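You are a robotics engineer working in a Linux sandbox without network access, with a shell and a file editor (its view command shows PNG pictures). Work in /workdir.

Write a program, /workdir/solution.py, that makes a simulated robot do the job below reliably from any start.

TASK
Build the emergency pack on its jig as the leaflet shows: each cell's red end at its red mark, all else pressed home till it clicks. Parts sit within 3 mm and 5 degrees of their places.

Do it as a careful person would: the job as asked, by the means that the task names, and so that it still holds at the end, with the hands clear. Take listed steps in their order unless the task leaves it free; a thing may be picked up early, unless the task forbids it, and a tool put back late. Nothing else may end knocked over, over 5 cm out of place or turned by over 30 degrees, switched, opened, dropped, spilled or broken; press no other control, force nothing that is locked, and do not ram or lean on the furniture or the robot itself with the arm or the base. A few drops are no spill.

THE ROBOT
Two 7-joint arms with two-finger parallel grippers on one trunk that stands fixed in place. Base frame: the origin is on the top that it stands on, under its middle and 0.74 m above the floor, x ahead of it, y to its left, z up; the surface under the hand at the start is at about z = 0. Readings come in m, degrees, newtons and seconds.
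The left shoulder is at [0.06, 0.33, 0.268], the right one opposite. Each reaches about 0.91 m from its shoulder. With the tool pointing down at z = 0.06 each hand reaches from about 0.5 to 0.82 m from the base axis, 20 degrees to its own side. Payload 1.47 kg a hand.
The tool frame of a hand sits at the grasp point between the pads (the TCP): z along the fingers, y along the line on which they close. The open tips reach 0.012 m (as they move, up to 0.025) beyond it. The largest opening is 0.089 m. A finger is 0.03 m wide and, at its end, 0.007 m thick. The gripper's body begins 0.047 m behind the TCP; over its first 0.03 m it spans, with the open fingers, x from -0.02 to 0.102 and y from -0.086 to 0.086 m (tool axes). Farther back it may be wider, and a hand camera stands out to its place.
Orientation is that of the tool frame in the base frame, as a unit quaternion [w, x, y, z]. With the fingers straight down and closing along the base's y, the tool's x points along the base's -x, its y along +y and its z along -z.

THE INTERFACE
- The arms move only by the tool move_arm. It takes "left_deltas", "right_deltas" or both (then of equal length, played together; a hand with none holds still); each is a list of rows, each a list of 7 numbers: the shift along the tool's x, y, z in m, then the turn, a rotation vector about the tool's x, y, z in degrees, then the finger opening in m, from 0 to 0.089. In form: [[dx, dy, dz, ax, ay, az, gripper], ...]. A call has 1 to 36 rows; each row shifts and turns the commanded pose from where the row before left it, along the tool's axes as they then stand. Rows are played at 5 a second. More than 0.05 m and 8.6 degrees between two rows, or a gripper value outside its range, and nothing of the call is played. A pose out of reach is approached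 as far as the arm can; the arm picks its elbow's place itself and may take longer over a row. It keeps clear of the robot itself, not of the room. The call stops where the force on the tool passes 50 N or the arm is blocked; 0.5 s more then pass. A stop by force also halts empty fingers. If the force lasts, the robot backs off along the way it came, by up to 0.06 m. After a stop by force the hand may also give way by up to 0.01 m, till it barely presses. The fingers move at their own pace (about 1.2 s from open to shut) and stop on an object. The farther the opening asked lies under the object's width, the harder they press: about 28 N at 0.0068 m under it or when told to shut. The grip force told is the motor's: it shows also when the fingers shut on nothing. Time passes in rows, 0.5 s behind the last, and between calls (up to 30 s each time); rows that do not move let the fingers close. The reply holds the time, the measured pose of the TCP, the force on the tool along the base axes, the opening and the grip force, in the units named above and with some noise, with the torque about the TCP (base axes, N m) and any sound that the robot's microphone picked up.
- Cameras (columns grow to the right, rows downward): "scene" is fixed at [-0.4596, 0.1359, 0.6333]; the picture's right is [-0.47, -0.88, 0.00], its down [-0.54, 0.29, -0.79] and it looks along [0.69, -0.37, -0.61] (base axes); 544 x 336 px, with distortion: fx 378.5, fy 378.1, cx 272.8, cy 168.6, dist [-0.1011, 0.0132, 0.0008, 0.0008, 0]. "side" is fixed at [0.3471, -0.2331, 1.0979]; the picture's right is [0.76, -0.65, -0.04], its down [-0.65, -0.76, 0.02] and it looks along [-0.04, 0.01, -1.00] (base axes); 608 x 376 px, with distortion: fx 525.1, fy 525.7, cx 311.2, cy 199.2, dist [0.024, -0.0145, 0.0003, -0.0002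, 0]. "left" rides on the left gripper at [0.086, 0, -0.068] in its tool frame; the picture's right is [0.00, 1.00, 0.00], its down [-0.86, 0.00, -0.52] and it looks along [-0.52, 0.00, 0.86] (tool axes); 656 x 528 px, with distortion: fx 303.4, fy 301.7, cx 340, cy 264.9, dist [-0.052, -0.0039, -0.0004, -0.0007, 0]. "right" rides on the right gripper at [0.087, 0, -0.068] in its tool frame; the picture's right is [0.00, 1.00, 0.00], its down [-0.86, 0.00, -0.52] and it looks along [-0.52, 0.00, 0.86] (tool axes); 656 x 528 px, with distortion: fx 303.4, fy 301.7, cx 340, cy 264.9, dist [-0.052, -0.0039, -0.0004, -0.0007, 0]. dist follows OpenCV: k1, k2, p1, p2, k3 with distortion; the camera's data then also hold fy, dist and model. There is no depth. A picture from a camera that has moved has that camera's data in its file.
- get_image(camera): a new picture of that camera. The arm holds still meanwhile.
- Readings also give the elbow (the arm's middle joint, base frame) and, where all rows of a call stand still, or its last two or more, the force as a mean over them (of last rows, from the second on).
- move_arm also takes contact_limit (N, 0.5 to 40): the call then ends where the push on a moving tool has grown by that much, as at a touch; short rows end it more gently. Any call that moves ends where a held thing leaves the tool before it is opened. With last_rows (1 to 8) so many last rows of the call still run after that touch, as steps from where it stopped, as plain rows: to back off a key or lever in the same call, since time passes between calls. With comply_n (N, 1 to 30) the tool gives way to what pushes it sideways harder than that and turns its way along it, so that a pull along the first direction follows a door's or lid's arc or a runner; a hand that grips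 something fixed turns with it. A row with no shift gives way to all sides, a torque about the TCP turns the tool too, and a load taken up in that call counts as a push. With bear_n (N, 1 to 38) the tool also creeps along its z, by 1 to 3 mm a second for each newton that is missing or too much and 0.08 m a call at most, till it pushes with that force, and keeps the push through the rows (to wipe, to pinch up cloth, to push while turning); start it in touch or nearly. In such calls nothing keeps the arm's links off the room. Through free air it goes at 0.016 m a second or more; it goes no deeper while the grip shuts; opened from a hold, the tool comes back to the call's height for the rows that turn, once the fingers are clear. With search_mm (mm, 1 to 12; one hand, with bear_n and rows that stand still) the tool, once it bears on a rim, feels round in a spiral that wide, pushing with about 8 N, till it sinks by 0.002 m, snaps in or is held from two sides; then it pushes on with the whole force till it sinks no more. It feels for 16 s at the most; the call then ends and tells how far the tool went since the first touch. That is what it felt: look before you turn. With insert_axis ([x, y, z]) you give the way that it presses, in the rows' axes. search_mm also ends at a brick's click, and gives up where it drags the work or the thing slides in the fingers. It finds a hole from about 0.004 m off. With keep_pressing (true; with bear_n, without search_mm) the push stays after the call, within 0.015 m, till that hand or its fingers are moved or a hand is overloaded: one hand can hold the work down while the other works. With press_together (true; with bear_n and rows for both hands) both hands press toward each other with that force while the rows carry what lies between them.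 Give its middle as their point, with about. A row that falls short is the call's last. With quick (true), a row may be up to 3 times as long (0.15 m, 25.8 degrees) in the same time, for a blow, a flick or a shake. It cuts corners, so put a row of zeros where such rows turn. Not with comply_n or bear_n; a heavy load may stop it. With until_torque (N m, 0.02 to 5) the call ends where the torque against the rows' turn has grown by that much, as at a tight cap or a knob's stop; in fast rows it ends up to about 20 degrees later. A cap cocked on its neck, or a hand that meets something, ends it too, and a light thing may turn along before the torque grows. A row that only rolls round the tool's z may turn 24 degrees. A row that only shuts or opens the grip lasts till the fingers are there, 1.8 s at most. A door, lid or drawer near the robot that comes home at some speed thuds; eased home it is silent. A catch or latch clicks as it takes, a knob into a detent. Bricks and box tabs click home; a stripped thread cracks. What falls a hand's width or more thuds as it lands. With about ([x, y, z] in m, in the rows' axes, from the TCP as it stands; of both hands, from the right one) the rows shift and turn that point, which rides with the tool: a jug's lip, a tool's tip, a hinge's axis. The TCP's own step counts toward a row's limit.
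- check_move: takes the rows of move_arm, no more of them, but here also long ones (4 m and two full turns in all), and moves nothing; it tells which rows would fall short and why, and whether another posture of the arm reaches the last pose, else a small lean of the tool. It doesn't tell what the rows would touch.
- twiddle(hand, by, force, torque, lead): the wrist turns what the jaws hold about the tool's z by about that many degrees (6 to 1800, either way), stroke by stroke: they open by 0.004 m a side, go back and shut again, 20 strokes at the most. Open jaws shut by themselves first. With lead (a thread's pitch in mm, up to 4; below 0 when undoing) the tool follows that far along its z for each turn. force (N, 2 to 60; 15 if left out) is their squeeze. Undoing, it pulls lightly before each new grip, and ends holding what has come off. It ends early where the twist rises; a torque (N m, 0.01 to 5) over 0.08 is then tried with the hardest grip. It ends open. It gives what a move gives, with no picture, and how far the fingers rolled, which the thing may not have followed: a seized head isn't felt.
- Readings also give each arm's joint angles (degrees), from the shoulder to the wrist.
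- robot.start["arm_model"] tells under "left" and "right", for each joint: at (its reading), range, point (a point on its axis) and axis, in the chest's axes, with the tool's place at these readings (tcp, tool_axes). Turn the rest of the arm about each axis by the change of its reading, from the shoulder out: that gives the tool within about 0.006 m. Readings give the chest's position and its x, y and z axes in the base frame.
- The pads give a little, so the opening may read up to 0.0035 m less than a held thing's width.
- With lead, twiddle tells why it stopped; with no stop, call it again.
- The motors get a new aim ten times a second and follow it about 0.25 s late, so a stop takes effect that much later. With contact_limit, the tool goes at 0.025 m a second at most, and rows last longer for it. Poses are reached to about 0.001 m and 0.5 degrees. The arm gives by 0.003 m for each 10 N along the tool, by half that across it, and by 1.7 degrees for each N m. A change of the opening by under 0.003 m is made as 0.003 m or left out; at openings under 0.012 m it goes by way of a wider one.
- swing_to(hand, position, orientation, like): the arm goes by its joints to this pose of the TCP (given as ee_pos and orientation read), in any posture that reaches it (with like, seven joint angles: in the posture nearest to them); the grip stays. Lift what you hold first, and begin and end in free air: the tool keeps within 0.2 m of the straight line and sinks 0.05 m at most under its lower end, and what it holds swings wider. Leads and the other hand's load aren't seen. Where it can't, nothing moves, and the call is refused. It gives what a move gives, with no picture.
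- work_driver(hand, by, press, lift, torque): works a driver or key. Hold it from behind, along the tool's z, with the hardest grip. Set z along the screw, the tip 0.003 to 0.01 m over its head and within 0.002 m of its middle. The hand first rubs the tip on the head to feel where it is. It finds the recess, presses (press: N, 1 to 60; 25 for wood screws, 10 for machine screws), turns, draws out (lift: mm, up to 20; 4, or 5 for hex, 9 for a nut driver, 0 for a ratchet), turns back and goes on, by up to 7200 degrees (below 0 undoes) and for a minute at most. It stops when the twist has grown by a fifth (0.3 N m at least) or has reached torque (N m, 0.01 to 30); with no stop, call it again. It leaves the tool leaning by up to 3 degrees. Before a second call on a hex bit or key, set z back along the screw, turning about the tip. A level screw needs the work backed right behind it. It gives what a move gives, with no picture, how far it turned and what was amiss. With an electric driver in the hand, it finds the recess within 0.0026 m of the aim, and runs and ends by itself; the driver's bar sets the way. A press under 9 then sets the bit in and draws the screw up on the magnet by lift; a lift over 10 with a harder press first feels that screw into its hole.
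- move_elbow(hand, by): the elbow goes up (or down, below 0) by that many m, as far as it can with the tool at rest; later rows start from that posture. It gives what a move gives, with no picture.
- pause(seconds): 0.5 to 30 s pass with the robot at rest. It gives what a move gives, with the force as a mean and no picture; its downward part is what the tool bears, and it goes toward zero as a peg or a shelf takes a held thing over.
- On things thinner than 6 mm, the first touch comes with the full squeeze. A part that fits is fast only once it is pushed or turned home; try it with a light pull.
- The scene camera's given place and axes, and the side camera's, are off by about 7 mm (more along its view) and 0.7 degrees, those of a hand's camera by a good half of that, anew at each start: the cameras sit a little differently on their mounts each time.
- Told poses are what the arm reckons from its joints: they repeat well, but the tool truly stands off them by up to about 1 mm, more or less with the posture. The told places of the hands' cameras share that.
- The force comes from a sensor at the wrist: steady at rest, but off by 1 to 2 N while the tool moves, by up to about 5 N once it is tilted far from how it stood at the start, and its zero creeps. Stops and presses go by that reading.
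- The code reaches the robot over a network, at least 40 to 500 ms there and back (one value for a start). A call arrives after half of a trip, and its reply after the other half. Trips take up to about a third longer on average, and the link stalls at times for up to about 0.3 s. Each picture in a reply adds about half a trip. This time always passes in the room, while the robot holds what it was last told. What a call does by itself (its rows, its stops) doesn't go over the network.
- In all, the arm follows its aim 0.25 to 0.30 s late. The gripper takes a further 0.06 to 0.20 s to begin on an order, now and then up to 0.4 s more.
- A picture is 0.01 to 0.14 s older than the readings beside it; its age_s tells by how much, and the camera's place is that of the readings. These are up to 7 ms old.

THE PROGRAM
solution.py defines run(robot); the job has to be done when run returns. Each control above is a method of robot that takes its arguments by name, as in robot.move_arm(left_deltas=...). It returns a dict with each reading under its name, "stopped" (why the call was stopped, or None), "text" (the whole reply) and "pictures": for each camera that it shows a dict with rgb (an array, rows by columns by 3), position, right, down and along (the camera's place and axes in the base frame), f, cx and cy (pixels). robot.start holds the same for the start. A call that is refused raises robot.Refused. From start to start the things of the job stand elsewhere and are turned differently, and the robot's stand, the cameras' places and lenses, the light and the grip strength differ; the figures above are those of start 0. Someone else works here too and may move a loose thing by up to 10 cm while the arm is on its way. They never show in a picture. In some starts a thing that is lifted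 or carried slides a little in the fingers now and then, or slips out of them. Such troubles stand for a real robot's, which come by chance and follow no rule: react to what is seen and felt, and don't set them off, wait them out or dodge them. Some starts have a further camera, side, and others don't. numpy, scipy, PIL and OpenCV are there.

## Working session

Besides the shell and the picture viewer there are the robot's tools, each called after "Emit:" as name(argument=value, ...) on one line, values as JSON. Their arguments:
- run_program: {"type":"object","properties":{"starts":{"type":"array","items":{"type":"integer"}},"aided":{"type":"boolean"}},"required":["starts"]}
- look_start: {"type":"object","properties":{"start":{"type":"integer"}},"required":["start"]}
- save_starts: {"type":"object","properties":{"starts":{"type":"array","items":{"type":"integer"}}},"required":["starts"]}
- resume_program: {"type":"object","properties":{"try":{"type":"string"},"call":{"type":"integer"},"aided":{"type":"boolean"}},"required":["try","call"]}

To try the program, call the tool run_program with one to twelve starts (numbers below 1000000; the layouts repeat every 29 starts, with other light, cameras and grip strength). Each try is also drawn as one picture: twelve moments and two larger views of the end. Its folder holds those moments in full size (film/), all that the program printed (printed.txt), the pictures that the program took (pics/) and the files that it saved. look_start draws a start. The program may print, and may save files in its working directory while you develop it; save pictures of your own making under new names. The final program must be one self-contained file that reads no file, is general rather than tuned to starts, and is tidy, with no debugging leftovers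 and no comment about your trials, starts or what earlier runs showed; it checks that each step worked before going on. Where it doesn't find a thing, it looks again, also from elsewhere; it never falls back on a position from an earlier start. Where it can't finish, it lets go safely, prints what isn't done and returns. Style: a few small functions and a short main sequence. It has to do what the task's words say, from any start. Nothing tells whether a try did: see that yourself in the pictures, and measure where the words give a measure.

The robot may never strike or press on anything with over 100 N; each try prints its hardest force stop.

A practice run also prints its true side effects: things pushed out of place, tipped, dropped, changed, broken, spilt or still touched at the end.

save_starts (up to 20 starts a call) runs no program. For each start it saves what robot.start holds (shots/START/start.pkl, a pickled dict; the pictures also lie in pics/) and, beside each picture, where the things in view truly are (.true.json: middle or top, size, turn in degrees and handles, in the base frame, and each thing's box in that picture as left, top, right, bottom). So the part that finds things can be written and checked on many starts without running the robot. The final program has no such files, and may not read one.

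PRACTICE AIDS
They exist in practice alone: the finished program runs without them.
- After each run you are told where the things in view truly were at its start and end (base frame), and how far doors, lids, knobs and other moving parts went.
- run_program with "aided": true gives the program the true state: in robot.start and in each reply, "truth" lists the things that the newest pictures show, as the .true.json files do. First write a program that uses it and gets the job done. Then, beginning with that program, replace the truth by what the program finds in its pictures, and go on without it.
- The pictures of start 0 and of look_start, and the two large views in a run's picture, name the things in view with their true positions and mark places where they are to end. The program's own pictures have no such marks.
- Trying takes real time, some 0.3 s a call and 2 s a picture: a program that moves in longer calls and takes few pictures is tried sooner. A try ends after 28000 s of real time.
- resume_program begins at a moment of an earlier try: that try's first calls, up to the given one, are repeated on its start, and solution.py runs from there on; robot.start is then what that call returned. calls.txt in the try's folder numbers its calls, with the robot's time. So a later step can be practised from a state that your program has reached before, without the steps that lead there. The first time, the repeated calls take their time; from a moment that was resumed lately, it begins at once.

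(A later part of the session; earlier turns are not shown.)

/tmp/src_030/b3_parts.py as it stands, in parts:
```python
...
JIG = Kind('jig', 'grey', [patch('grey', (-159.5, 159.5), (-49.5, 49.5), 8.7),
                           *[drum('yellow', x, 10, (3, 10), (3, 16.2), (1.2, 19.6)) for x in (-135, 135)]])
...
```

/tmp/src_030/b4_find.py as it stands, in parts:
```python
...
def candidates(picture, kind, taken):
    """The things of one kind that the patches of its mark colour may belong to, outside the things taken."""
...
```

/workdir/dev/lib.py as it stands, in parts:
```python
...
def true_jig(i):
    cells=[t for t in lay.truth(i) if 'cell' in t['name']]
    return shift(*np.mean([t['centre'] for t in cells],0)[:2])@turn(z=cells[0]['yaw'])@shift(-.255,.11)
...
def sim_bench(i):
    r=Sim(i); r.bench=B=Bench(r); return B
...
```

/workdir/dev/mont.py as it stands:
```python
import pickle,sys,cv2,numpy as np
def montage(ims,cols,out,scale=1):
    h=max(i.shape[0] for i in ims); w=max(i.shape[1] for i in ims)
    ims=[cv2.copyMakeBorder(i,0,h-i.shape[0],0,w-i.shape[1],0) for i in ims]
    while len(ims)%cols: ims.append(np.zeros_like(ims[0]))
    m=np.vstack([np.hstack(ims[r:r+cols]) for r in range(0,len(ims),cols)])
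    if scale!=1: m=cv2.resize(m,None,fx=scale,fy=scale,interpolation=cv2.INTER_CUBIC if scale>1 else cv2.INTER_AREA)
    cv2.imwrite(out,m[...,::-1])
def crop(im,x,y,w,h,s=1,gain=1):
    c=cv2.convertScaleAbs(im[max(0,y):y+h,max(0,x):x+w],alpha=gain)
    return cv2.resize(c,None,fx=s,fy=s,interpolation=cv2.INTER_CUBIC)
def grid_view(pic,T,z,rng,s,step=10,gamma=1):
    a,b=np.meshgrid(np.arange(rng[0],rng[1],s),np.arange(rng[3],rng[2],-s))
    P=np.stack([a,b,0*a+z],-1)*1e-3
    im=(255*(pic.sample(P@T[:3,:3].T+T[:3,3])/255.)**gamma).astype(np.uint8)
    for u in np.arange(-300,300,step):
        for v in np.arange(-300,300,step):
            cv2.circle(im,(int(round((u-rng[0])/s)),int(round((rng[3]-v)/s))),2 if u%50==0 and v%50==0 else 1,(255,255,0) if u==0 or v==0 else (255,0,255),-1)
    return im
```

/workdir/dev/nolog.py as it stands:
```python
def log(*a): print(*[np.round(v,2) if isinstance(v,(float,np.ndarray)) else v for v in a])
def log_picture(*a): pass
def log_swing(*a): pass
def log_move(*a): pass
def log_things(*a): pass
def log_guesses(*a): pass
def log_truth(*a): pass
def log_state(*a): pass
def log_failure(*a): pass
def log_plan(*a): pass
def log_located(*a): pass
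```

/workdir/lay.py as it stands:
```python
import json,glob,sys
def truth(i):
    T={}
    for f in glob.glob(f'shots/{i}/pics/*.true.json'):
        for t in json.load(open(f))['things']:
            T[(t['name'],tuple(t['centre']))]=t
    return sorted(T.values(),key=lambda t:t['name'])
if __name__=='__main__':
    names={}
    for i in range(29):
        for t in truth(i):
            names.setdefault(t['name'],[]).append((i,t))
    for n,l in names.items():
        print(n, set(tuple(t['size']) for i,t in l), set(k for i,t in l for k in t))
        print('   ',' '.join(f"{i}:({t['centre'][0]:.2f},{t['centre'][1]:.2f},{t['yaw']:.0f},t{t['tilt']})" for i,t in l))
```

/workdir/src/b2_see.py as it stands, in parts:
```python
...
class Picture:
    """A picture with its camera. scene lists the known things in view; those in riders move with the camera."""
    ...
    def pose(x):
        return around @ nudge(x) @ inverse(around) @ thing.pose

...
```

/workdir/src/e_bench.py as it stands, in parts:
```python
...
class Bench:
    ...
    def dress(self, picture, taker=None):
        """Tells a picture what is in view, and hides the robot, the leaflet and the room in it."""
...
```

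View /workdir/runs/031_start47/film.png

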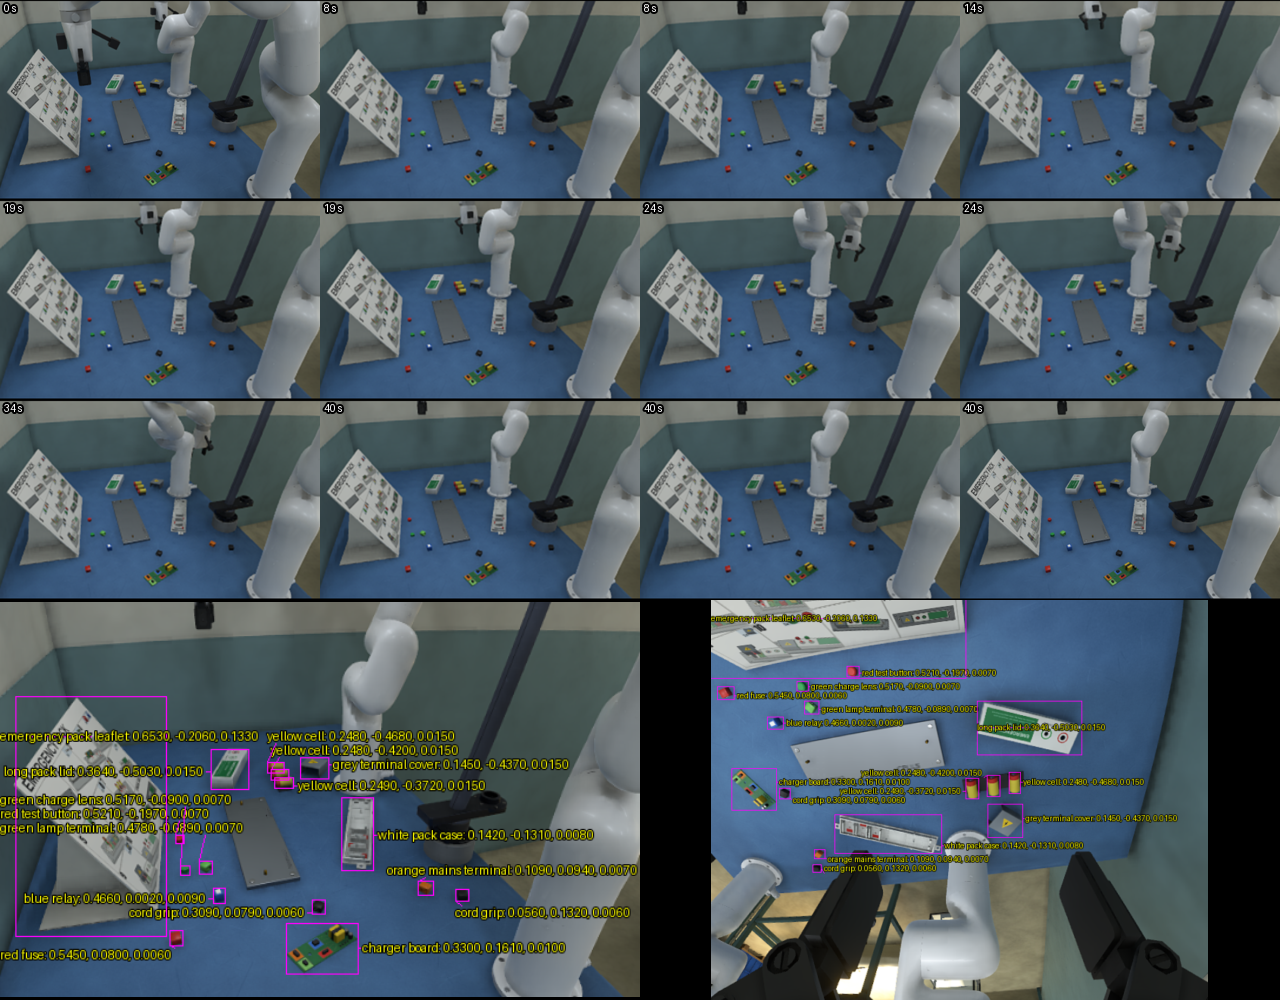

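```bash
cd /workdir; ls shots | tr '\n' ' '; cat src/b2_see.py src/b4_find.py
```

```text
0 1 10 11 12 13 14 15 16 17 18 19 2 20 21 22 23 24 25 26 27 28 29 3 30 31 32 33 34 35 36 37 38 39 4 5 6 7 8 9 # ---------------------------------------------------------------- pictures

PALETTE = np.array(list(COLOURS.values()), np.float32)
FAMILY = np.array([CODE[{'white': 'grey', 'lime': 'green', 'olive': 'green'}.get(name, name)] for name in COLOURS])


def chroma(rgb):
    return (rgb + .3) / (rgb.sum(-1, keepdims=True) + .9)


def balance(rgb):
    """A picture smoothed a little, with the blue of the bench brought to its known shade."""
    hue, saturation, value = cv2.split(cv2.cvtColor(rgb, cv2.COLOR_RGB2HSV))
    mat = rgb[(hue > 97) & (hue < 116) & (saturation > 80) & (value > 35)]
    gain = PALETTE[CODE['bench']] / np.median(mat, 0) if len(mat) > 2000 else 1
    return cv2.GaussianBlur((rgb * gain).astype(np.float32), (0, 0), .6)


def classify(rgb):
    """The code of the nearest known colour for each pixel."""
    codes = np.uint8([CODE[name] for name in COLOURS if name not in ('white', 'black', 'blue', 'metal', 'hidden')])
    shares, known, light = chroma(rgb), chroma(PALETTE[codes]), rgb.mean(2)
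    classes = codes[(shares @ known.T - (known ** 2).sum(1) / 2).argmax(2)]
    classes[(classes == CODE['bench']) & (shares[..., 2] - shares[..., 1] > .16)] = CODE['blue']
    dull = (classes == CODE['grey']) | (classes == CODE['wall'])
    classes[(light < 18) | dull & (light < 78)] = CODE['black']
    return classes


class Picture:
    """A picture with its camera. scene lists the known things in view; those in riders move with the camera."""

    def __init__(self, data):
        self.rgb, self.camera, self.scene, self.riders = balance(data['rgb']), shift(*data['position']), [], {}
        self.camera[:3, :3] = Rotation.from_matrix(np.transpose([data['right'], data['down'], data['along']])).as_matrix()
        self.focal = np.array([data['f'], data.get('fy', data['f'])])
        self.centre = np.array([data['cx'], data['cy']])
        self.lens = np.array(data.get('dist', [0] * 5), float)
        self.classes = classify(self.rgb)

    @property
    def eye(self):
        return self.camera[:3, 3]

    def pixels(self, local):
        """Where points given in the camera's frame show."""
        x, y = np.moveaxis(local[..., :2] / np.maximum(local[..., 2:], 1e-3), -1, 0)
        k1, k2, p1, p2, k3 = self.lens
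        r2 = np.minimum(x * x + y * y, 3)
        k = 1 + r2 * (k1 + r2 * (k2 + r2 * k3))
        bent = [x * k + 2 * p1 * x * y + p2 * (r2 + 2 * x * x), y * k + p1 * (r2 + 2 * y * y) + 2 * p2 * x * y]
        return np.stack(bent, -1) * self.focal + self.centre

    def project(self, points):
        return self.pixels(moved(inverse(self.camera), points))

    def rays(self, pixels):
        """The directions of pixels in the camera's frame."""
        flat = (np.reshape(pixels, (-1, 1, 2)) - self.centre) / self.focal
        flat = cv2.undistortPointsIter(flat, np.eye(3), self.lens, None, None, (cv2.TERM_CRITERIA_COUNT, 12, 0))
        return np.c_[flat[:, 0], np.ones(len(flat))]

    def ground(self, pixels, height):
        """The points at this height that show at the pixels."""
        rays = self.rays(pixels) @ self.camera[:3, :3].T
        return self.eye + rays * ((height - self.eye[2]) / np.minimum(rays[:, 2:], -1e-3))

    def inside(self, pixels, border=4):
        return ((pixels > border) & (pixels < np.subtract(self.rgb.shape[1::-1], border + 1))).all(-1)

    def colour_at(self, pixels):
        inside = self.inside(pixels, 0)
        x, y = np.moveaxis(np.where(inside[..., None], pixels + .5, 0).astype(int), -1, 0)
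        return np.where(inside, self.classes[y, x], CODE['hidden'])

    def hide(self, covered):
        """Marks as hidden the pixels for whose rays (base frame) the function holds."""
        height, width = self.classes.shape
        grid = np.stack(np.meshgrid(np.arange(1.5, width, 4), np.arange(1.5, height, 4)), -1)
        rays = self.rays(grid) @ self.camera[:3, :3].T
        mask = covered(rays / np.linalg.norm(rays, axis=1)[:, None]).reshape(grid.shape[:2]).astype(np.uint8)
        self.classes[cv2.resize(mask, (width, height), interpolation=cv2.INTER_NEAREST) > 0] = CODE['hidden']

    def blobs(self, family):
        """The patches of a family of colours: their middles, and their areas as if they were on the bench."""
        mask = cv2.morphologyEx((FAMILY[self.classes] == family).astype(np.uint8), cv2.MORPH_OPEN, np.ones((2, 2)))
        _, _, stats, middles = cv2.connectedComponentsWithStats(mask)
        for area, middle in zip(stats[1:, 4], middles[1:] - .5):
            if area > 12:
                sight = moved(inverse(self.camera), self.ground(middle, .01)[0])
                if np.linalg.norm(sight) < 1.6:
                    yield middle, area * sight[2] ** 3 / np.linalg.norm(sight) / self.focal.prod()

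    def cast(self, pixels, thing, local):
        """For each pixel the depth, the colour and the piece of the thing (or -1) that the models show there."""
        rays = self.rays(pixels)
        depth, piece = thing.kind.shape.hit(local, rays)
        colour = np.where(piece < 0, CODE['bench'], thing.kind.shape.colours[piece])
        for other, pose in ({other: inverse(self.camera) @ other.pose for other in self.scene} | self.riders).items():
            if other is not thing:
                d, p = other.kind.shape.hit(pose, rays)
                nearer = d < depth - MM * (piece >= 0)
                depth[nearer], colour[nearer], piece[nearer] = d[nearer], other.kind.shape.colours[p[nearer]], -1
        return depth, colour, piece

    def backdrop(self):
        """For each pixel the depth of the known things, and how well they explain its colour."""
        height, width = self.classes.shape
        grid = np.stack(np.meshgrid(np.arange(.5, width, 2), np.arange(.5, height, 2)), -1)
        depth, colour, _ = self.cast(grid, self.scene[0], inverse(self.camera) @ self.scene[0].pose)
        depth = np.minimum(depth, moved(inverse(self.camera), self.ground(grid, 0))[:, 2])
        depth, colour = (v.reshape(grid.shape[:2]).repeat(2, 0).repeat(2, 1)[:height, :width] for v in (depth, colour))
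        explained = np.max([LIKENESS[np.roll(colour, by, (0, 1)), self.classes]
                            for by in itertools.product((-2, 0, 2), repeat=2)], 0)
        return np.dstack([depth, explained]).astype(np.float32)


def blend(pictures):
    """A picture of what several from one hand camera have in common: the fingers."""
    common = copy.copy(pictures[0])
    common.rgb, common.scene, common.riders = np.median([picture.rgb for picture in pictures], 0), [], {}
    return common


def sample(image, pixels):
    pixels = pixels.astype(np.float32)
    return cv2.remap(image, pixels[..., 0], pixels[..., 1], cv2.INTER_LINEAR, borderMode=cv2.BORDER_REPLICATE)


def outline(picture, thing, local):
    """The points of a thing that show as borders between colours, their normals and the colours on both sides."""
    owner, points, along, faces = thing.kind.shape.edges
    sides, placed = faces @ inverse(local)[:, 3], moved(local, points)
    index = np.flatnonzero(sides[:, 0] * sides[:, 1] < 0)
    index = index[picture.inside(picture.pixels(placed[index])) & (placed[index, 2] > .02)]
    if not len(index):
        return np.zeros((0, 3)), np.zeros((0, 2)), np.zeros((2, 0, 3))
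    pixels = picture.pixels(placed[index])
    tangent = picture.pixels(placed[index] + along[index] @ local[:3, :3].T * MM) - pixels
    normal = tangent[:, ::-1] * (1, -1) / (np.linalg.norm(tangent, axis=1)[:, None] + 1e-9)
    found = picture.cast(np.r_[pixels - 1.5 * normal, pixels + 1.5 * normal], thing, local)
    depth, colour, piece = (np.reshape(v, (2, -1)) for v in found)
    own = piece == owner[index]
    keep = (own[0] != own[1]) & (colour[0] != colour[1]) & (colour != CODE['hidden']).all(0)
    keep &= np.where(own[0], depth[1], depth[0]) > placed[index, 2] - 2 * MM
    return points[index[keep]], normal[keep], PALETTE[colour[:, keep]]


def find_edges(picture, pixels, normals, colours, reach):
    """How far along its normal each expected border lies in the picture, and how clear it is."""
    if not len(pixels):
        return np.zeros(0), np.zeros(0)
    steps = np.arange(-reach - 2, reach + 2.1, .5)
    lines = pixels[:, None] + steps[:, None] * normals[:, None]
    across = normals[:, None, ::-1] * (1, -1)
    profile = sum(sample(picture.rgb, lines + side * across) for side in (-1, 0, 1)) / 3
    slope = np.linalg.norm(profile[:, 2:] - profile[:, :-2], axis=2)[:, 2:-2]
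    hue, light = (chroma(colours[1]) - chroma(colours[0]))[:, None], (colours[1] - colours[0]).mean(1)[:, None]
    size = np.linalg.norm(hue, axis=2)
    by_hue = ((chroma(profile[:, 6:]) - chroma(profile[:, :-6])) * hue).sum(2) / (.4 * size ** 2 + 1e-9)
    by_light = (abs(light) < 100) | ((profile[:, 6:] - profile[:, :-6]).sum(2) * light > 0)
    fitting = np.clip(np.where(size > .04, by_hue, by_light), 0, 1)[:, 1:-1]
    middle, each = slope[:, 1:-1], np.arange(len(pixels))
    score = ((middle >= slope[:, :-2]) & (middle > slope[:, 2:])) * fitting ** 2 * np.sqrt(middle)
    best = np.argmax(score * (1 - .3 * (steps[4:-4] / reach) ** 2), 1)
    before, top, after = (slope[each, best + k] for k in range(3))
    offset = steps[4 + best] + .25 * np.clip((before - after) / np.minimum(before - 2 * top + after, -1e-6), -1, 1)
    return offset, np.clip(score[each, best] - 1.5, 0, 2) / 2


def adjust(views, place, sigma, reaches):
    """Fits parameters to the edges in pictures.

    views lists (picture, thing); place(x) gives the pose of each thing in its camera's frame; sigma says how far
    each parameter may be from 0. Returns the parameters and the share of the edges that agree with them.
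    """
    x, free, support = np.zeros(len(sigma)), np.flatnonzero(sigma), 0.
    for reach in reaches:
        seen, clear = [], []
        for (picture, thing), local in zip(views, place(x)):
            points, normals, colours = outline(picture, thing, local)
            pixels = picture.pixels(moved(local, points))
            offset, weight = find_edges(picture, pixels, normals, colours, reach)
            seen.append((picture, points, normals, (pixels * normals).sum(1) + offset))
            clear.append(weight)
        clear = np.concatenate(clear)
        if len(clear) < 10:
            return x, 0.

        def misfit(x):
            return np.concatenate([(picture.pixels(moved(local, points)) * normals).sum(1) - found
                                   for (picture, points, normals, found), local in zip(seen, place(x))])

        error = misfit(x)
        J = np.stack([(misfit(x + .01 * np.eye(len(x))[k]) - error) / .01 for k in free], 1)
        dx, prior = np.zeros(len(free)), 1 / np.array(sigma, float)[free] ** 2
        for width in np.geomspace(reach, max(.5, reach / 5), 6):
            weight = clear / (1 + ((error + J @ dx) / width) ** 2) ** 2
            dx = -np.linalg.solve((J.T * weight) @ J + np.diag(prior), (J.T * weight) @ error + prior * x[free])
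        x[free] += dx
        support = np.mean((clear > .1) / (1 + (error + J @ dx) ** 4))
    return x, support


def settle(thing, pictures, reaches=(5, 3, 2), sigma=(3, 3, 0, 0, 0, 8)):
    """The pose of a thing on the bench that fits the pictures best, and how well it does."""
    around = shift(*thing.middle)

    def pose(x):
        return around @ nudge(x) @ inverse(around) @ thing.pose

    x, support = adjust([(picture, thing) for picture in pictures],
                        lambda x: [inverse(picture.camera) @ pose(x) for picture in pictures], sigma, reaches)
    return pose(x), support


# ---------------------------------------------------------------- finding things in a picture

LIKENESS = .75 * (FAMILY[:, None] == FAMILY) + .25 * np.eye(len(COLOURS))
LIKENESS[CODE['white'], CODE['grey']] = 1
LIKENESS[[CODE['grey'], CODE['white'], CODE['black']], [CODE['black'], CODE['black'], CODE['grey']]] = .5
LIKENESS[CODE['metal'], [CODE[name] for name in ('grey', 'bench', 'wall', 'black')]] = 1
LIKENESS[:, CODE['hidden']] = .45


def agreement(picture, kind, poses):
    """How well the colours on and around a thing at each of the poses agree with the picture, from 0 to 1."""
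    shape, local = kind.shape, inverse(picture.camera) @ np.reshape(poses, (-1, 4, 4))
    points, areas, colours = shape.skin
    ring = shape.frame(2.5 * MM + .015 * shape.size.max())
    R, t = local[:, :3, :3], local[:, None, :3, 3]
    seen = picture.colour_at(picture.pixels(np.r_[points, ring] @ R.transpose(0, 2, 1) + t))
    eye = -t @ R
    weight = np.maximum(((eye - points) * areas).sum(2), 0)
    groups = colours[:, None] == np.unique(colours)
    shares = weight @ groups + 1e-9
    matches = (weight * LIKENESS[colours, seen[:, :len(points)]]) @ groups / shares
    shares = np.sqrt(shares / shares.sum(1, keepdims=True))
    around = np.full(len(COLOURS), .1)
    around[[CODE[name] for name in ('bench', 'wall', 'hidden', 'black')]] = 1, .7, .6, .5 + .5 * (kind is CELL)
    around[FAMILY == FAMILY[kind.mark]] = 0
    free = ~crosses(eye, ring - eye, shape.low - MM, shape.high + MM)
    clear = (free * around[seen[:, len(points):]]).sum(1) / (free.sum(1) + 1e-9)
    return np.exp((shares * np.log(matches + .03)).sum(1) / shares.sum(1)) * clear


def planar(x, y, yaw):
    """Poses along the bench, for many places at once."""
    x, y, yaw = np.broadcast_arrays(x, y, np.radians(yaw))
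    T = np.tile(np.eye(4), (yaw.size, 1, 1))
    T[:, 0, 3], T[:, 1, 3], T[:, 1, 0], T[:, 0, 0] = x.ravel(), y.ravel(), np.sin(yaw).ravel(), np.cos(yaw).ravel()
    T[:, 0, 1], T[:, 1, 1] = -T[:, 1, 0], T[:, 0, 0]
    return T


def climb(rate, poses, spread, rounds=4):
    """The best pose near the given ones, by scattering ever closer around those that rate highest."""
    random = np.random.default_rng(0)
    for narrowing in .6 ** np.arange(rounds):
        best = np.repeat(poses[np.argsort(-rate(poses))[:4]], 12, 0)
        steps = random.normal(0, narrowing, (3, len(best))) * (np.arange(len(best)) % 12 > 0)
        poses = best @ planar(steps[0] * spread, steps[1] * spread / 2, steps[2] * 6)
    rates = rate(poses)
    return poses[rates.argmax()], rates.max()


def match(picture, kind, rest, pixel):
    """The thing of this kind that agrees best with the picture, given that a mark of it shows at the pixel."""
    shape, poses = kind.shape, []
    yaws = np.arange(0, 360, 15 if kind.small else 6)
    for hull in itertools.compress(shape.hulls[:1] if kind.small else shape.hulls, shape.colours == kind.mark):
        mark = moved(rest, hull.points.mean(0))
        poses.append(planar(*picture.ground(pixel, mark[2])[0, :2], yaws) @ shift(-mark[0], -mark[1]))
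    pose, score = climb(lambda poses: agreement(picture, kind, poses @ rest), np.concatenate(poses),
                        .08 * shape.size.max(), 2 if kind.small else 5)
    return Thing(kind, pose @ rest, np.linalg.norm(pose[:3, 3] - picture.eye), score)


def shows(picture, thing, pixel, margin=3 * MM):
    """Whether the pixel lies on a thing."""
    local, shape = inverse(thing.pose) @ picture.camera, thing.kind.shape
    return crosses(local[:3, 3], picture.rays(pixel)[0] @ local[:3, :3].T, shape.low - margin, shape.high + margin)


def candidates(picture, kind, taken):
    """The things of one kind that the patches of its mark colour may belong to, outside the things taken."""
    marked = max(hull.area for hull in itertools.compress(kind.shape.hulls, kind.shape.colours == kind.mark))
    for pixel, area in picture.blobs(FAMILY[kind.mark]):
        if .04 * marked < area < marked and not any(shows(picture, thing, pixel) for thing in taken):
            things = [match(picture, kind, rest, pixel) for rest in kind.rests[:3]]
            for thing in things:
                if thing.score > .3 and not kind.small:
                    thing.pose, support = settle(thing, [picture], (16, 8, 4, 2), (8, 8, 0, 0, 0, 8))
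                    thing.score = (agreement(picture, kind, thing.pose)[0] + support) / 2
            thing = max(things, key=lambda thing: thing.score + .04 * (thing is things[0]))
            if thing.score > .5:
                yield thing


def detect(picture, kinds, known):
    """The things of these kinds that a picture shows beside the known ones; the large ones are found first."""
    found = list(known)
    for small in (False, True):
        things = [thing for kind in kinds if kind.small == small for thing in candidates(picture, kind, found)]
        for thing in sorted(things, key=lambda thing: -thing.score):
            if not any(overlap(thing, other) for other in found):
                found.append(thing)
    return found[len(known):]


def overlap(a, b):
    """Whether two things would take up the same room."""
    return any((abs(moved(inverse(p.pose), q.middle) - p.kind.shape.middle) < p.kind.shape.size / 2 + 5 * MM).all()
               for p, q in ((a, b), (b, a)))


def socket_evidence(thing, picture):
    """Up to 1 where a picture shows the socket of a brick as expected, down to -1 where it should and does not."""
    if thing.kind.socket is None:
        return 0.
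    sight = moved(inverse(thing.pose), picture.eye)
    facing = np.clip((-sight[2] / np.linalg.norm(sight) - .15) / .2, 0, 1)
    grid = np.array([(x, y, 0) for x in (-1, -.5, 0, .5, 1) for y in (-1, -.5, 0, .5, 1)])
    hole, face = np.multiply((*thing.kind.socket, 0), MM / 2), thing.kind.shape.size / 2
    points = np.stack([grid * hole * .6, grid / np.maximum(abs(grid).max(1), .1)[:, None] * (hole + face) / 2])
    pixels = picture.project(moved(thing.pose, points))
    if (picture.colour_at(pixels) == CODE['hidden']).any():
        return 0.
    inner, rim = sample(picture.rgb, pixels).max(2).astype(float)
    return facing * np.clip((.84 - np.percentile(inner, 75) / (np.percentile(rim, 40) + 1)) / .1, -1, 1)


def identify(kinds, pictures, middle, expected):
    """The ways in which a small thing near a point may lie, the likeliest first, without repeats."""
    first, guesses = pictures[0], []
    for kind in kinds:
        for rest in kind.rests:
            start = match(first, kind, rest, first.project(middle))
            for yaw in (0, 90, 180, 270):
                thing = Thing(kind, spun(start.pose, start.middle, yaw=yaw))
                if not any(alike(thing, other) for other in guesses):
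                    thing.pose, support = settle(thing, pictures, (10, 5, 3, 2))
                    thing.score = support + np.mean([agreement(picture, kind, thing.pose) for picture in pictures])
                    evidence = [socket_evidence(thing, picture) for picture in pictures]
                    thing.score += .3 * max(evidence, key=abs) + .25 * min(0, thing.pose[2, 2])
                    thing.score += .2 * (expected.sure and alike(thing, expected))
                    guesses.append(thing)
    guesses.sort(key=lambda thing: -thing.score)
    return [thing for i, thing in enumerate(guesses) if not any(alike(thing, other) for other in guesses[:i])]


def novelty(picture, kind, poses):
    """How much better a thing at each of the poses explains a picture than the known things do without it."""
    points, areas, colours = kind.shape.skin
    sizes = np.linalg.norm(areas, axis=1)
    stress = 1 / np.sqrt((colours[:, None] == colours) @ sizes)  # small marks count for more than their area
    local = inverse(picture.camera) @ np.reshape(poses, (-1, 4, 4))
    R, t = local[:, :3, :3], local[:, None, :3, 3]
    placed = points @ R.transpose(0, 2, 1) + t
    pixels = picture.pixels(placed)
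    depth, explained = np.moveaxis(sample(picture.backdrop, pixels), -1, 0)
    gain = np.where(placed[..., 2] < depth + MM, LIKENESS[colours, picture.colour_at(pixels)] - .8 * explained - .1, 0)
    weight = np.maximum((-t @ R)[:, 0] @ areas.T, 0) / np.linalg.norm(t, axis=2)
    return 4 * (weight * gain) @ stress / (sizes @ stress)


def proposals(picture, kind, random, count=1200):
    """Random poses that have a mark of the thing where the picture shows that colour unexpectedly."""
    depth, explained = np.moveaxis(picture.backdrop, -1, 0)
    mask = (FAMILY[picture.classes] == FAMILY[kind.mark]) & (LIKENESS[kind.mark, picture.classes] > explained)
    rows, columns = np.nonzero(cv2.erode(mask.astype(np.uint8), np.ones((3, 3))))
    if not len(rows):
        return np.zeros((0, 4, 4))
    chosen, (points, _, colours) = random.integers(len(rows), size=count), kind.shape.skin
    nearer = depth[rows[chosen], columns[chosen]] - random.uniform(0, .012 + 1.4 * kind.shape.size[2], count)
    marks = moved(picture.camera, picture.rays(np.c_[columns, rows][chosen]) * nearer[:, None])
    poses = planar(0, 0, random.uniform(0, 360, count))
    tilts = random.normal(0, 120 if kind.shape.size.max() < .05 else 1 / kind.shape.size[[1, 0, 2]] ** .8, (count, 3))
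    poses[:, :3, :3] = poses[:, :3, :3] @ Rotation.from_rotvec(tilts, degrees=True).as_matrix()
    poses[:, :3, 3] = marks - (poses[:, :3, :3] @ random.choice(points[colours == kind.mark], count)[..., None])[..., 0]
    return poses


def tumble(rate, poses, shape, random):
    """The poses that rate highest, each improved by ever smaller random shifts and turns."""
    poses = poses[np.argsort(-rate(poses))[:40]]
    for narrowing in .8 ** np.arange(14):
        steps = np.tile(np.eye(4), (20, 1, 1))
        levers = np.linalg.norm(shape.size * (1 - np.eye(3)), axis=1) / 2
        stride = narrowing * (2 * MM + .03 * shape.size.max())
        steps[1:, :3, :3] = Rotation.from_rotvec(random.normal(0, 1.5 * stride / levers, (19, 3))).as_matrix()
        steps[1:, :3, 3] = random.normal(0, stride, (19, 3))
        tried = poses[:, None] @ shift(*shape.middle) @ steps @ shift(*-shape.middle)
        rates = rate(tried).reshape(-1, 20)
        poses = tried[np.arange(len(tried)), rates.argmax(1)][np.argsort(-rates.max(1))[:max(6, int(.85 * len(tried)))]]
    return poses


def locate(kind, pictures, seat):
    """A thing that may lie anyhow on the known ones, perhaps on its seat; None if the pictures do not show it."""
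    random, guesses = np.random.default_rng(0), []

    def rate(poses):
        return np.mean([novelty(picture, kind, poses) for picture in pictures], 0)

    straight = [raised(seat, height) for height in np.linspace(0, kind.entry, 3)]
    anyhow = np.concatenate([straight, *[proposals(picture, kind, random) for picture in pictures]])
    for index, pose in enumerate([*straight, *tumble(rate, anyhow, kind.shape, random)]):
        thing = Thing(kind, pose)
        thing.sure, tilt = index < len(straight), 2 if index < len(straight) else 8
        thing.pose, support = settle(thing, pictures, (8, 5, 3, 2), (2, 2, 2, tilt, tilt, tilt))
        thing.sure &= gap(thing.pose, seat)[1] < 20
        gain = rate(thing.pose)[0]
        thing.score = gain + support / 2 + .12 * thing.sure + .03 * thing.pose[2, 2]
        log('  stray', index, thing.middle * 1e3, rotation_vector(inverse(seat) @ thing.pose), gain, support)  #dev
        if gain > (.3 if kind.small else .07) and support > .3 and gain + support > .6 and thing.middle[2] > 2 * MM:
            guesses.append(thing)
    thing = max(guesses, key=lambda thing: thing.score, default=None)
    if thing and kind is CELL:
        roll = np.degrees(np.arctan2(thing.pose[2, 0], thing.pose[2, 2]))
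        thing.pose = thing.pose @ shift(*kind.shape.middle) @ turn(y=roll) @ shift(*-kind.shape.middle)
    log_located(thing, seat)  #dev
    return thing


def alike(a, b):
    return a.kind is b.kind and any(gap(a.pose @ twin, b.pose)[1] < 20 for twin in a.kind.twins)
```

Emit:
save_starts(starts=[47,29,30,31,32,33,34,35,36,37,38,39,40,41,42,43,44,45,46,48])

```text
shots/47: start.pkl, pics/000_scene.true.json, pics/000_right.true.json, pics/000_left.true.json, pics/000_side.true.json
shots/29: start.pkl, pics/000_scene.true.json, pics/000_right.true.json, pics/000_left.true.json, pics/000_side.true.json
shots/30: start.pkl, pics/000_scene.true.json, pics/000_right.true.json, pics/000_left.true.json, pics/000_side.true.json
shots/31: start.pkl, pics/000_scene.true.json, pics/000_right.true.json, pics/000_left.true.json, pics/000_side.true.json
shots/32: start.pkl, pics/000_scene.true.json, pics/000_right.true.json, pics/000_left.true.json, pics/000_side.true.json
shots/33: start.pkl, pics/000_scene.true.json, pics/000_right.true.json, pics/000_left.true.json, pics/000_side.true.json
shots/34: start.pkl, pics/000_scene.true.json, pics/000_right.true.json, pics/000_left.true.json, pics/000_side.true.json
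shots/35: start.pkl, pics/000_scene.true.json, pics/000_right.true.json, pics/000_left.true.json, pics/000_side.true.json
shots/36: start.pkl, pics/000_scene.true.json, pics/000_right.true.json, pics/000_left.true.json, pics/000_side.true.json
shots/37: start.pkl, pics/000_scene.true.json, pics/000_right.true.json, pics/000_left.true.json, pics/000_side.true.json
shots/38: start.pkl, pics/000_scene.true.json, pics/000_right.true.json, pics/000_left.true.json, pics/000_side.true.json
shots/39: start.pkl, pics/000_scene.true.json, pics/000_right.true.json, pics/000_left.true.json, pics/000_side.true.json
shots/40: start.pkl, pics/000_scene.true.json, pics/000_right.true.json, pics/000_left.true.json, pics/000_side.true.json
shots/41: start.pkl, pics/000_scene.true.json, pics/000_right.true.json, pics/000_left.true.json, pics/000_side.true.json
shots/42: start.pkl, pics/000_scene.true.json, pics/000_right.true.json, pics/000_left.true.json, pics/000_side.true.json
shots/43: start.pkl, pics/000_scene.true.json, pics/000_right.true.json, pics/000_left.true.json, pics/000_side.true.json
shots/44: start.pkl, pics/000_scene.true.json, pics/000_right.true.json, pics/000_left.true.json, pics/000_side.true.json
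shots/45: start.pkl, pics/000_scene.true.json, pics/000_right.true.json, pics/000_left.true.json, pics/000_side.true.json
shots/46: start.pkl, pics/000_scene.true.json, pics/000_right.true.json, pics/000_left.true.json, pics/000_side.true.json
shots/48: start.pkl, pics/000_scene.true.json, pics/000_right.true.json, pics/000_left.true.json, pics/000_side.true.json
```

Emit:
save_starts(starts=[49,50,51,52,53,54,55,56,57,58,59,60,61,62,63,64,65,66,67,68])

```text
shots/49: start.pkl, pics/000_scene.true.json, pics/000_right.true.json, pics/000_left.true.json, pics/000_side.true.json
shots/50: start.pkl, pics/000_scene.true.json, pics/000_right.true.json, pics/000_left.true.json, pics/000_side.true.json
shots/51: start.pkl, pics/000_scene.true.json, pics/000_right.true.json, pics/000_left.true.json, pics/000_side.true.json
shots/52: start.pkl, pics/000_scene.true.json, pics/000_right.true.json, pics/000_left.true.json, pics/000_side.true.json
shots/53: start.pkl, pics/000_scene.true.json, pics/000_right.true.json, pics/000_left.true.json, pics/000_side.true.json
shots/54: start.pkl, pics/000_scene.true.json, pics/000_right.true.json, pics/000_left.true.json, pics/000_side.true.json
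shots/55: start.pkl, pics/000_scene.true.json, pics/000_right.true.json, pics/000_left.true.json, pics/000_side.true.json
shots/56: start.pkl, pics/000_scene.true.json, pics/000_right.true.json, pics/000_left.true.json, pics/000_side.true.json
shots/57: start.pkl, pics/000_scene.true.json, pics/000_right.true.json, pics/000_left.true.json, pics/000_side.true.json
shots/58: start.pkl, pics/000_scene.true.json, pics/000_right.true.json, pics/000_left.true.json, pics/000_side.true.json
shots/59: start.pkl, pics/000_scene.true.json, pics/000_right.true.json, pics/000_left.true.json, pics/000_side.true.json
shots/60: start.pkl, pics/000_scene.true.json, pics/000_right.true.json, pics/000_left.true.json, pics/000_side.true.json
shots/61: start.pkl, pics/000_scene.true.json, pics/000_right.true.json, pics/000_left.true.json, pics/000_side.true.json
shots/62: start.pkl, pics/000_scene.true.json, pics/000_right.true.json, pics/000_left.true.json, pics/000_side.true.json
shots/63: start.pkl, pics/000_scene.true.json, pics/000_right.true.json, pics/000_left.true.json, pics/000_side.true.json
shots/64: start.pkl, pics/000_scene.true.json, pics/000_right.true.json, pics/000_left.true.json, pics/000_side.true.json
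shots/65: start.pkl, pics/000_scene.true.json, pics/000_right.true.json, pics/000_left.true.json, pics/000_side.true.json
shots/66: start.pkl, pics/000_scene.true.json, pics/000_right.true.json, pics/000_left.true.json, pics/000_side.true.json
shots/67: start.pkl, pics/000_scene.true.json, pics/000_right.true.json, pics/000_left.true.json, pics/000_side.true.json
shots/68: start.pkl, pics/000_scene.true.json, pics/000_right.true.json, pics/000_left.true.json, pics/000_side.true.json
```

Emit:
save_starts(starts=[69,70,71,72,73,74,75,76,77,78,79,80,81,82,83,84,85,86,105,134])

```text
shots/69: start.pkl, pics/000_scene.true.json, pics/000_right.true.json, pics/000_left.true.json, pics/000_side.true.json
shots/70: start.pkl, pics/000_scene.true.json, pics/000_right.true.json, pics/000_left.true.json, pics/000_side.true.json
shots/71: start.pkl, pics/000_scene.true.json, pics/000_right.true.json, pics/000_left.true.json, pics/000_side.true.json
shots/72: start.pkl, pics/000_scene.true.json, pics/000_right.true.json, pics/000_left.true.json, pics/000_side.true.json
shots/73: start.pkl, pics/000_scene.true.json, pics/000_right.true.json, pics/000_left.true.json, pics/000_side.true.json
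shots/74: start.pkl, pics/000_scene.true.json, pics/000_right.true.json, pics/000_left.true.json, pics/000_side.true.json
shots/75: start.pkl, pics/000_scene.true.json, pics/000_right.true.json, pics/000_left.true.json, pics/000_side.true.json
shots/76: start.pkl, pics/000_scene.true.json, pics/000_right.true.json, pics/000_left.true.json, pics/000_side.true.json
shots/77: start.pkl, pics/000_scene.true.json, pics/000_right.true.json, pics/000_left.true.json, pics/000_side.true.json
shots/78: start.pkl, pics/000_scene.true.json, pics/000_right.true.json, pics/000_left.true.json, pics/000_side.true.json
shots/79: start.pkl, pics/000_scene.true.json, pics/000_right.true.json, pics/000_left.true.json, pics/000_side.true.json
shots/80: start.pkl, pics/000_scene.true.json, pics/000_right.true.json, pics/000_left.true.json, pics/000_side.true.json
shots/81: start.pkl, pics/000_scene.true.json, pics/000_right.true.json, pics/000_left.true.json, pics/000_side.true.json
shots/82: start.pkl, pics/000_scene.true.json, pics/000_right.true.json, pics/000_left.true.json, pics/000_side.true.json
shots/83: start.pkl, pics/000_scene.true.json, pics/000_right.true.json, pics/000_left.true.json, pics/000_side.true.json
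shots/84: start.pkl, pics/000_scene.true.json, pics/000_right.true.json, pics/000_left.true.json, pics/000_side.true.json
shots/85: start.pkl, pics/000_scene.true.json, pics/000_right.true.json, pics/000_left.true.json, pics/000_side.true.json
shots/86: start.pkl, pics/000_scene.true.json, pics/000_right.true.json, pics/000_left.true.json, pics/000_side.true.json
shots/105: start.pkl, pics/000_scene.true.json, pics/000_right.true.json, pics/000_left.true.json, pics/000_side.true.json
shots/134: start.pkl, pics/000_scene.true.json, pics/000_right.true.json, pics/000_left.true.json, pics/000_side.true.json
```

```bash
cd /workdir; cat > dev/jigtest.py <<'E'
from lib import *
for i in map(int,sys.argv[1:]):
    B=sim_bench(i); shots=B.robot.start['pictures']; pics=[Picture(d) for d in shots.values()]
    for n,p in zip(shots,pics): B.dress(p,next((a for a in B.arms if a.name==n),None))
    try: T=true_jig(i)
    except Exception: T=None
    out=[]
    for n,p in zip(shots,pics):
        for j in candidates(p,JIG,[]):
            e=np.linalg.norm((j.pose[:2,3]-T[:2,3]))*1e3 if T is not None else -1
            out.append(f'{n[:2]} s{j.score:.2f} d{j.distance:.2f} e{e:.0f}'+('!!' if e>60 else ''))
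    print(i,i%29,' | '.join(out),flush=True)
E
cd dev; (OMP_NUM_THREADS=1 python3 jigtest.py $(seq 0 43) > /tmp/j1 2>&1 &  OMP_NUM_THREADS=1 python3 jigtest.py $(seq 44 86) 105 134 > /tmp/j2 2>&1; wait); cat /tmp/j1 /tmp/j2
```

```text
numpy/_core/fromnumeric.py:3860: RuntimeWarning: Mean of empty slice.
  return _methods._mean(a, axis=axis, dtype=dtype,
numpy/_core/_methods.py:144: RuntimeWarning: invalid value encountered in scalar divide
  ret = ret.dtype.type(ret / rcount)
0 0 sc s0.58 d1.04 e-1 | ri s0.70 d0.51 e-1 | le s0.73 d0.38 e-1 | si s0.56 d1.29 e-1 | si s0.80 d1.10 e-1 | si s0.53 d1.32 e-1
1 1 sc s0.72 d1.02 e-1 | le s0.97 d0.43 e-1
2 2 sc s0.82 d1.16 e-1 | sc s0.63 d1.16 e-1 | ri s0.74 d0.45 e-1 | le s0.70 d0.30 e-1 | si s0.92 d0.87 e-1
3 3 ri s0.56 d0.34 e-1 | le s0.94 d0.51 e-1 | si s0.73 d0.99 e-1
4 4 sc s0.69 d1.06 e-1 | ri s0.96 d0.39 e-1 | le s0.77 d0.45 e-1
5 5 sc s0.75 d1.09 e-1 | ri s0.94 d0.38 e-1
6 6 sc s0.73 d1.07 e-1 | ri s0.83 d0.41 e-1 | le s0.72 d0.45 e-1 | si s0.94 d1.06 e-1
7 7 sc s0.77 d0.99 e-1 | ri s0.93 d0.44 e-1 | le s0.89 d0.39 e-1
8 8 sc s0.77 d0.99 e-1 | le s0.60 d0.41 e-1 | si s0.81 d1.10 e-1
9 9 sc s0.80 d1.08 e-1 | le s0.83 d0.42 e-1
10 10 sc s0.81 d1.18 e-1 | le s0.53 d0.43 e-1 | si s0.86 d0.95 e-1
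11 11 sc s0.77 d1.00 e-1 | le s0.85 d0.40 e-1 | si s0.68 d0.97 e-1
12 12 sc s0.80 d1.21 e-1 | ri s0.63 d0.44 e-1 | si s0.63 d1.56 e-1
13 13 ri s0.63 d0.38 e-1 | si s0.78 d1.11 e-1 | si s0.53 d1.09 e-1
14 14 sc s0.79 d1.20 e-1 | ri s0.67 d0.40 e-1 | le s0.59 d0.90 e-1
15 15 sc s0.74 d1.20 e-1 | ri s0.66 d0.44 e-1 | le s0.97 d0.42 e-1 | si s0.72 d1.06 e-1
16 16 sc s0.74 d1.05 e-1 | ri s0.79 d0.38 e-1 | le s0.64 d0.38 e-1 | si s0.80 d1.18 e-1
17 17 sc s0.57 d1.44 e-1 | sc s0.79 d1.01 e-1 | ri s0.76 d0.73 e-1 | ri s0.53 d1.00 e-1 | ri s0.51 d0.71 e-1 | le s0.72 d0.40 e-1 | si s0.91 d0.91 e-1
18 18 sc s0.79 d0.97 e-1 | ri s0.78 d0.72 e-1 | le s0.94 d0.41 e-1 | si s0.82 d1.19 e-1
19 19 sc s0.70 d0.91 e-1 | ri s0.77 d0.40 e-1 | le s0.61 d0.37 e-1 | si s0.86 d1.24 e-1
20 20 ri s0.58 d0.42 e-1 | le s0.73 d0.35 e-1
21 21 sc s0.80 d1.10 e-1 | le s0.78 d0.39 e-1 | le s0.58 d0.77 e-1 | si s0.89 d0.96 e-1
22 22 sc s0.66 d0.89 e-1 | ri s0.88 d0.38 e-1 | le s0.65 d0.40 e-1 | si s0.78 d1.04 e-1
23 23 sc s0.81 d1.12 e-1 | ri s0.87 d0.51 e-1 | le s0.50 d0.41 e-1 | le s0.67 d0.41 e-1 | si s0.82 d1.23 e-1
24 24 sc s0.78 d1.01 e-1 | sc s0.63 d0.99 e-1 | ri s0.78 d0.45 e-1 | le s0.77 d0.39 e-1
25 25 sc s0.80 d1.08 e-1 | ri s0.82 d0.39 e-1 | le s0.96 d0.42 e-1 | si s0.82 d1.15 e-1 | si s0.60 d1.11 e-1
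26 26 sc s0.75 d1.04 e-1 | le s0.98 d0.45 e-1 | si s0.67 d1.02 e-1
27 27 sc s0.78 d1.10 e-1 | ri s0.91 d0.43 e-1 | le s0.51 d0.38 e-1 | le s0.79 d0.40 e-1 | si s0.82 d1.18 e-1 | si s0.60 d1.13 e-1
28 28 sc s0.75 d1.05 e-1 | le s0.81 d0.45 e-1 | si s0.91 d1.31 e-1
29 0 sc s0.63 d1.09 e-1 | ri s0.71 d0.44 e-1 | le s0.67 d0.39 e-1 | si s0.61 d1.24 e-1 | si s0.81 d1.10 e-1 | si s0.55 d1.28 e-1
30 1 sc s0.79 d0.88 e-1 | sc s0.62 d0.81 e-1 | ri s0.98 d0.44 e-1 | le s0.89 d0.42 e-1 | si s0.68 d0.91 e-1
31 2 sc s0.87 d0.94 e-1 | le s0.60 d0.43 e-1 | le s0.89 d0.42 e-1 | si s0.82 d1.15 e-1
32 3 sc s0.69 d1.13 e-1 | le s0.82 d0.48 e-1
33 4 sc s0.81 d1.19 e-1 | ri s0.85 d0.34 e-1 | le s0.60 d0.42 e-1 | si s0.75 d1.04 e-1 | si s0.54 d1.02 e-1
34 5 ri s0.60 d0.38 e-1 | le s0.62 d0.39 e-1 | si s0.79 d1.06 e-1
35 6 sc s0.74 d1.01 e-1 | ri s0.54 d0.43 e-1 | le s0.66 d0.37 e-1 | si s0.76 d1.42 e-1 | si s0.67 d0.98 e-1
36 7 sc s0.78 d1.00 e-1 | ri s0.83 d0.39 e-1 | le s0.85 d0.39 e-1
37 8 sc s0.78 d0.95 e-1 | si s0.66 d1.54 e-1 | si s0.81 d1.11 e-1
38 9 sc s0.78 d1.13 e-1 | ri s0.79 d0.50 e-1 | le s0.64 d0.36 e-1 | si s0.80 d1.05 e-1
39 10 ri s0.95 d0.38 e-1 | le s0.64 d0.48 e-1 | le s0.77 d0.52 e-1 | si s0.76 d1.01 e-1
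40 11 ri s0.66 d0.56 e-1 | le s0.69 d0.33 e-1
41 12 sc s0.80 d1.10 e-1 | ri s0.63 d0.32 e-1 | si s0.64 d1.04 e-1
42 13 sc s0.75 d1.07 e-1 | le s0.64 d0.40 e-1
43 14 sc s0.75 d1.08 e-1 | ri s0.73 d0.36 e-1 | le s0.81 d0.45 e-1 | si s0.53 d1.41 e-1
numpy/_core/fromnumeric.py:3860: RuntimeWarning: Mean of empty slice.
  return _methods._mean(a, axis=axis, dtype=dtype,
numpy/_core/_methods.py:144: RuntimeWarning: invalid value encountered in scalar divide
  ret = ret.dtype.type(ret / rcount)
44 15 sc s0.90 d1.05 e-1 | ri s0.83 d0.48 e-1 | le s0.94 d0.36 e-1
45 16 sc s0.78 d1.06 e-1 | ri s0.83 d0.40 e-1 | le s0.76 d0.41 e-1 | si s0.82 d1.19 e-1
46 17 sc s0.74 d1.11 e-1 | ri s0.65 d0.70 e-1 | le s0.98 d0.41 e-1 | si s0.78 d1.28 e-1
47 18 sc s0.78 d0.97 e-1 | ri s0.67 d0.37 e-1 | ri s0.71 d0.67 e-1 | le s0.55 d0.39 e-1 | si s0.81 d1.17 e-1
48 19 sc s0.76 d0.98 e-1 | ri s0.66 d0.41 e-1 | le s0.90 d0.33 e-1 | si s0.77 d1.08 e-1
49 20 sc s0.81 d1.02 e-1 | ri s0.62 d0.43 e-1 | le s0.67 d0.43 e-1
50 21 sc s0.78 d1.07 e-1 | le s0.88 d0.38 e-1 | le s0.56 d0.81 e-1 | si s0.80 d1.30 e-1
51 22 sc s0.62 d1.54 e-1 | sc s0.76 d1.22 e-1 | ri s0.91 d0.42 e-1 | le s0.71 d0.36 e-1 | si s0.78 d1.08 e-1
52 23 sc s0.80 d0.90 e-1 | sc s0.63 d0.81 e-1 | ri s0.93 d0.48 e-1 | le s0.55 d0.38 e-1 | le s0.71 d0.38 e-1 | si s0.70 d1.04 e-1
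53 24 sc s0.64 d1.08 e-1 | ri s0.94 d0.48 e-1 | le s0.73 d0.35 e-1 | si s0.86 d0.91 e-1
54 25 sc s0.79 d1.11 e-1 | ri s0.78 d0.46 e-1 | le s0.88 d0.34 e-1 | si s0.78 d1.05 e-1
55 26 sc s0.76 d1.10 e-1 | ri s0.75 d0.44 e-1 | le s0.70 d0.46 e-1 | si s0.79 d0.95 e-1
56 27 sc s0.82 d1.06 e-1 | ri s0.76 d0.44 e-1 | le s0.77 d0.39 e-1 | si s0.81 d1.18 e-1
57 28 sc s0.80 d1.10 e-1 | ri s0.72 d0.48 e-1 | ri s0.57 d0.67 e-1 | le s0.79 d0.41 e-1 | si s0.67 d0.98 e-1
58 0 sc s0.70 d1.08 e-1 | ri s0.58 d0.46 e-1 | le s0.79 d0.43 e-1 | si s0.68 d1.03 e-1
59 1 sc s0.79 d1.00 e-1 | ri s0.60 d0.42 e-1 | le s0.78 d0.41 e-1 | si s0.81 d1.10 e-1 | si s0.54 d1.15 e-1
60 2 sc s0.80 d1.12 e-1 | ri s0.61 d0.44 e-1 | ri s0.90 d0.44 e-1 | le s0.95 d0.37 e-1 | si s0.79 d0.91 e-1
61 3 ri s0.94 d0.41 e-1 | si s0.92 d1.07 e-1
62 4 sc s0.85 d0.98 e-1 | sc s0.52 d0.98 e-1 | ri s0.90 d0.41 e-1 | le s0.82 d0.48 e-1
63 5 sc s0.75 d1.12 e-1 | le s0.59 d0.45 e-1 | le s0.93 d0.45 e-1 | si s0.81 d1.18 e-1
64 6 sc s0.82 d1.41 e-1 | ri s0.67 d0.38 e-1 | le s0.65 d0.39 e-1 | si s0.90 d1.06 e-1
65 7 sc s0.76 d1.34 e-1 | ri s0.80 d0.47 e-1 | le s0.70 d0.41 e-1 | si s0.79 d1.31 e-1
66 8 sc s0.76 d1.01 e-1 | ri s0.70 d0.52 e-1 | le s0.96 d0.37 e-1 | si s0.81 d1.10 e-1
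67 9 sc s0.75 d1.10 e-1 | ri s0.62 d0.42 e-1 | le s0.65 d0.40 e-1 | si s0.92 d0.97 e-1
68 10 sc s0.76 d1.00 e-1 | ri s0.61 d0.43 e-1 | ri s0.97 d0.41 e-1 | le s0.66 d0.52 e-1
69 11 sc s0.74 d0.94 e-1 | ri s0.76 d0.49 e-1 | le s0.75 d0.35 e-1
70 12 sc s0.76 d1.11 e-1 | le s0.72 d0.52 e-1 | si s0.73 d1.38 e-1
71 13 sc s0.77 d1.08 e-1 | ri s0.68 d0.39 e-1 | le s0.72 d0.45 e-1
72 14 sc s0.78 d1.01 e-1 | ri s0.71 d0.39 e-1 | le s0.62 d0.50 e-1 | si s0.68 d1.38 e-1
73 15 sc s0.81 d1.06 e-1 | ri s0.82 d0.42 e-1 | le s0.93 d0.39 e-1 | si s0.89 d1.43 e-1 | si s0.51 d0.98 e-1
74 16 sc s0.82 d1.05 e-1 | ri s0.72 d0.43 e-1 | le s0.72 d0.43 e-1 | si s0.70 d1.60 e-1 | si s0.78 d1.19 e-1
75 17 sc s0.80 d0.91 e-1 | le s0.73 d0.37 e-1 | si s0.94 d1.00 e-1
76 18 sc s0.78 d1.04 e-1 | ri s0.72 d0.71 e-1 | le s0.83 d0.43 e-1 | si s0.82 d1.18 e-1
77 19 sc s0.79 d0.96 e-1 | ri s0.70 d0.46 e-1 | le s0.85 d0.39 e-1 | si s0.77 d1.08 e-1
78 20 sc s0.75 d0.91 e-1 | ri s0.76 d0.45 e-1 | le s0.77 d0.38 e-1
79 21 sc s0.78 d1.11 e-1 | le s0.98 d0.36 e-1 | si s0.90 d0.97 e-1
80 22 sc s0.75 d1.12 e-1 | ri s0.90 d0.41 e-1 | le s0.94 d0.35 e-1 | si s0.76 d1.22 e-1
81 23 sc s0.80 d1.09 e-1 | ri s0.74 d0.42 e-1 | le s0.92 d0.31 e-1 | si s0.80 d1.22 e-1
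82 24 sc s0.81 d1.00 e-1 | ri s0.87 d0.45 e-1 | le s0.72 d0.38 e-1 | si s0.75 d1.26 e-1
83 25 sc s0.81 d1.15 e-1 | ri s0.81 d0.40 e-1 | le s0.82 d0.39 e-1 | si s0.93 d0.98 e-1
84 26 sc s0.55 d1.04 e-1 | le s0.74 d0.45 e-1 | si s0.79 d1.02 e-1
85 27 sc s0.75 d1.10 e-1 | ri s0.93 d0.42 e-1 | le s0.78 d0.43 e-1 | si s0.87 d1.06 e-1
86 28 sc s0.81 d1.06 e-1 | le s0.86 d0.44 e-1 | le s0.56 d0.91 e-1 | si s0.74 d1.28 e-1
105 18 sc s0.82 d1.19 e-1 | ri s0.79 d0.68 e-1 | le s0.64 d0.38 e-1 | si s0.75 d0.92 e-1
134 18 sc s0.76 d1.03 e-1 | ri s0.65 d0.35 e-1 | ri s0.73 d0.65 e-1 | le s0.69 d0.40 e-1 | si s0.82 d1.16 e-1
```

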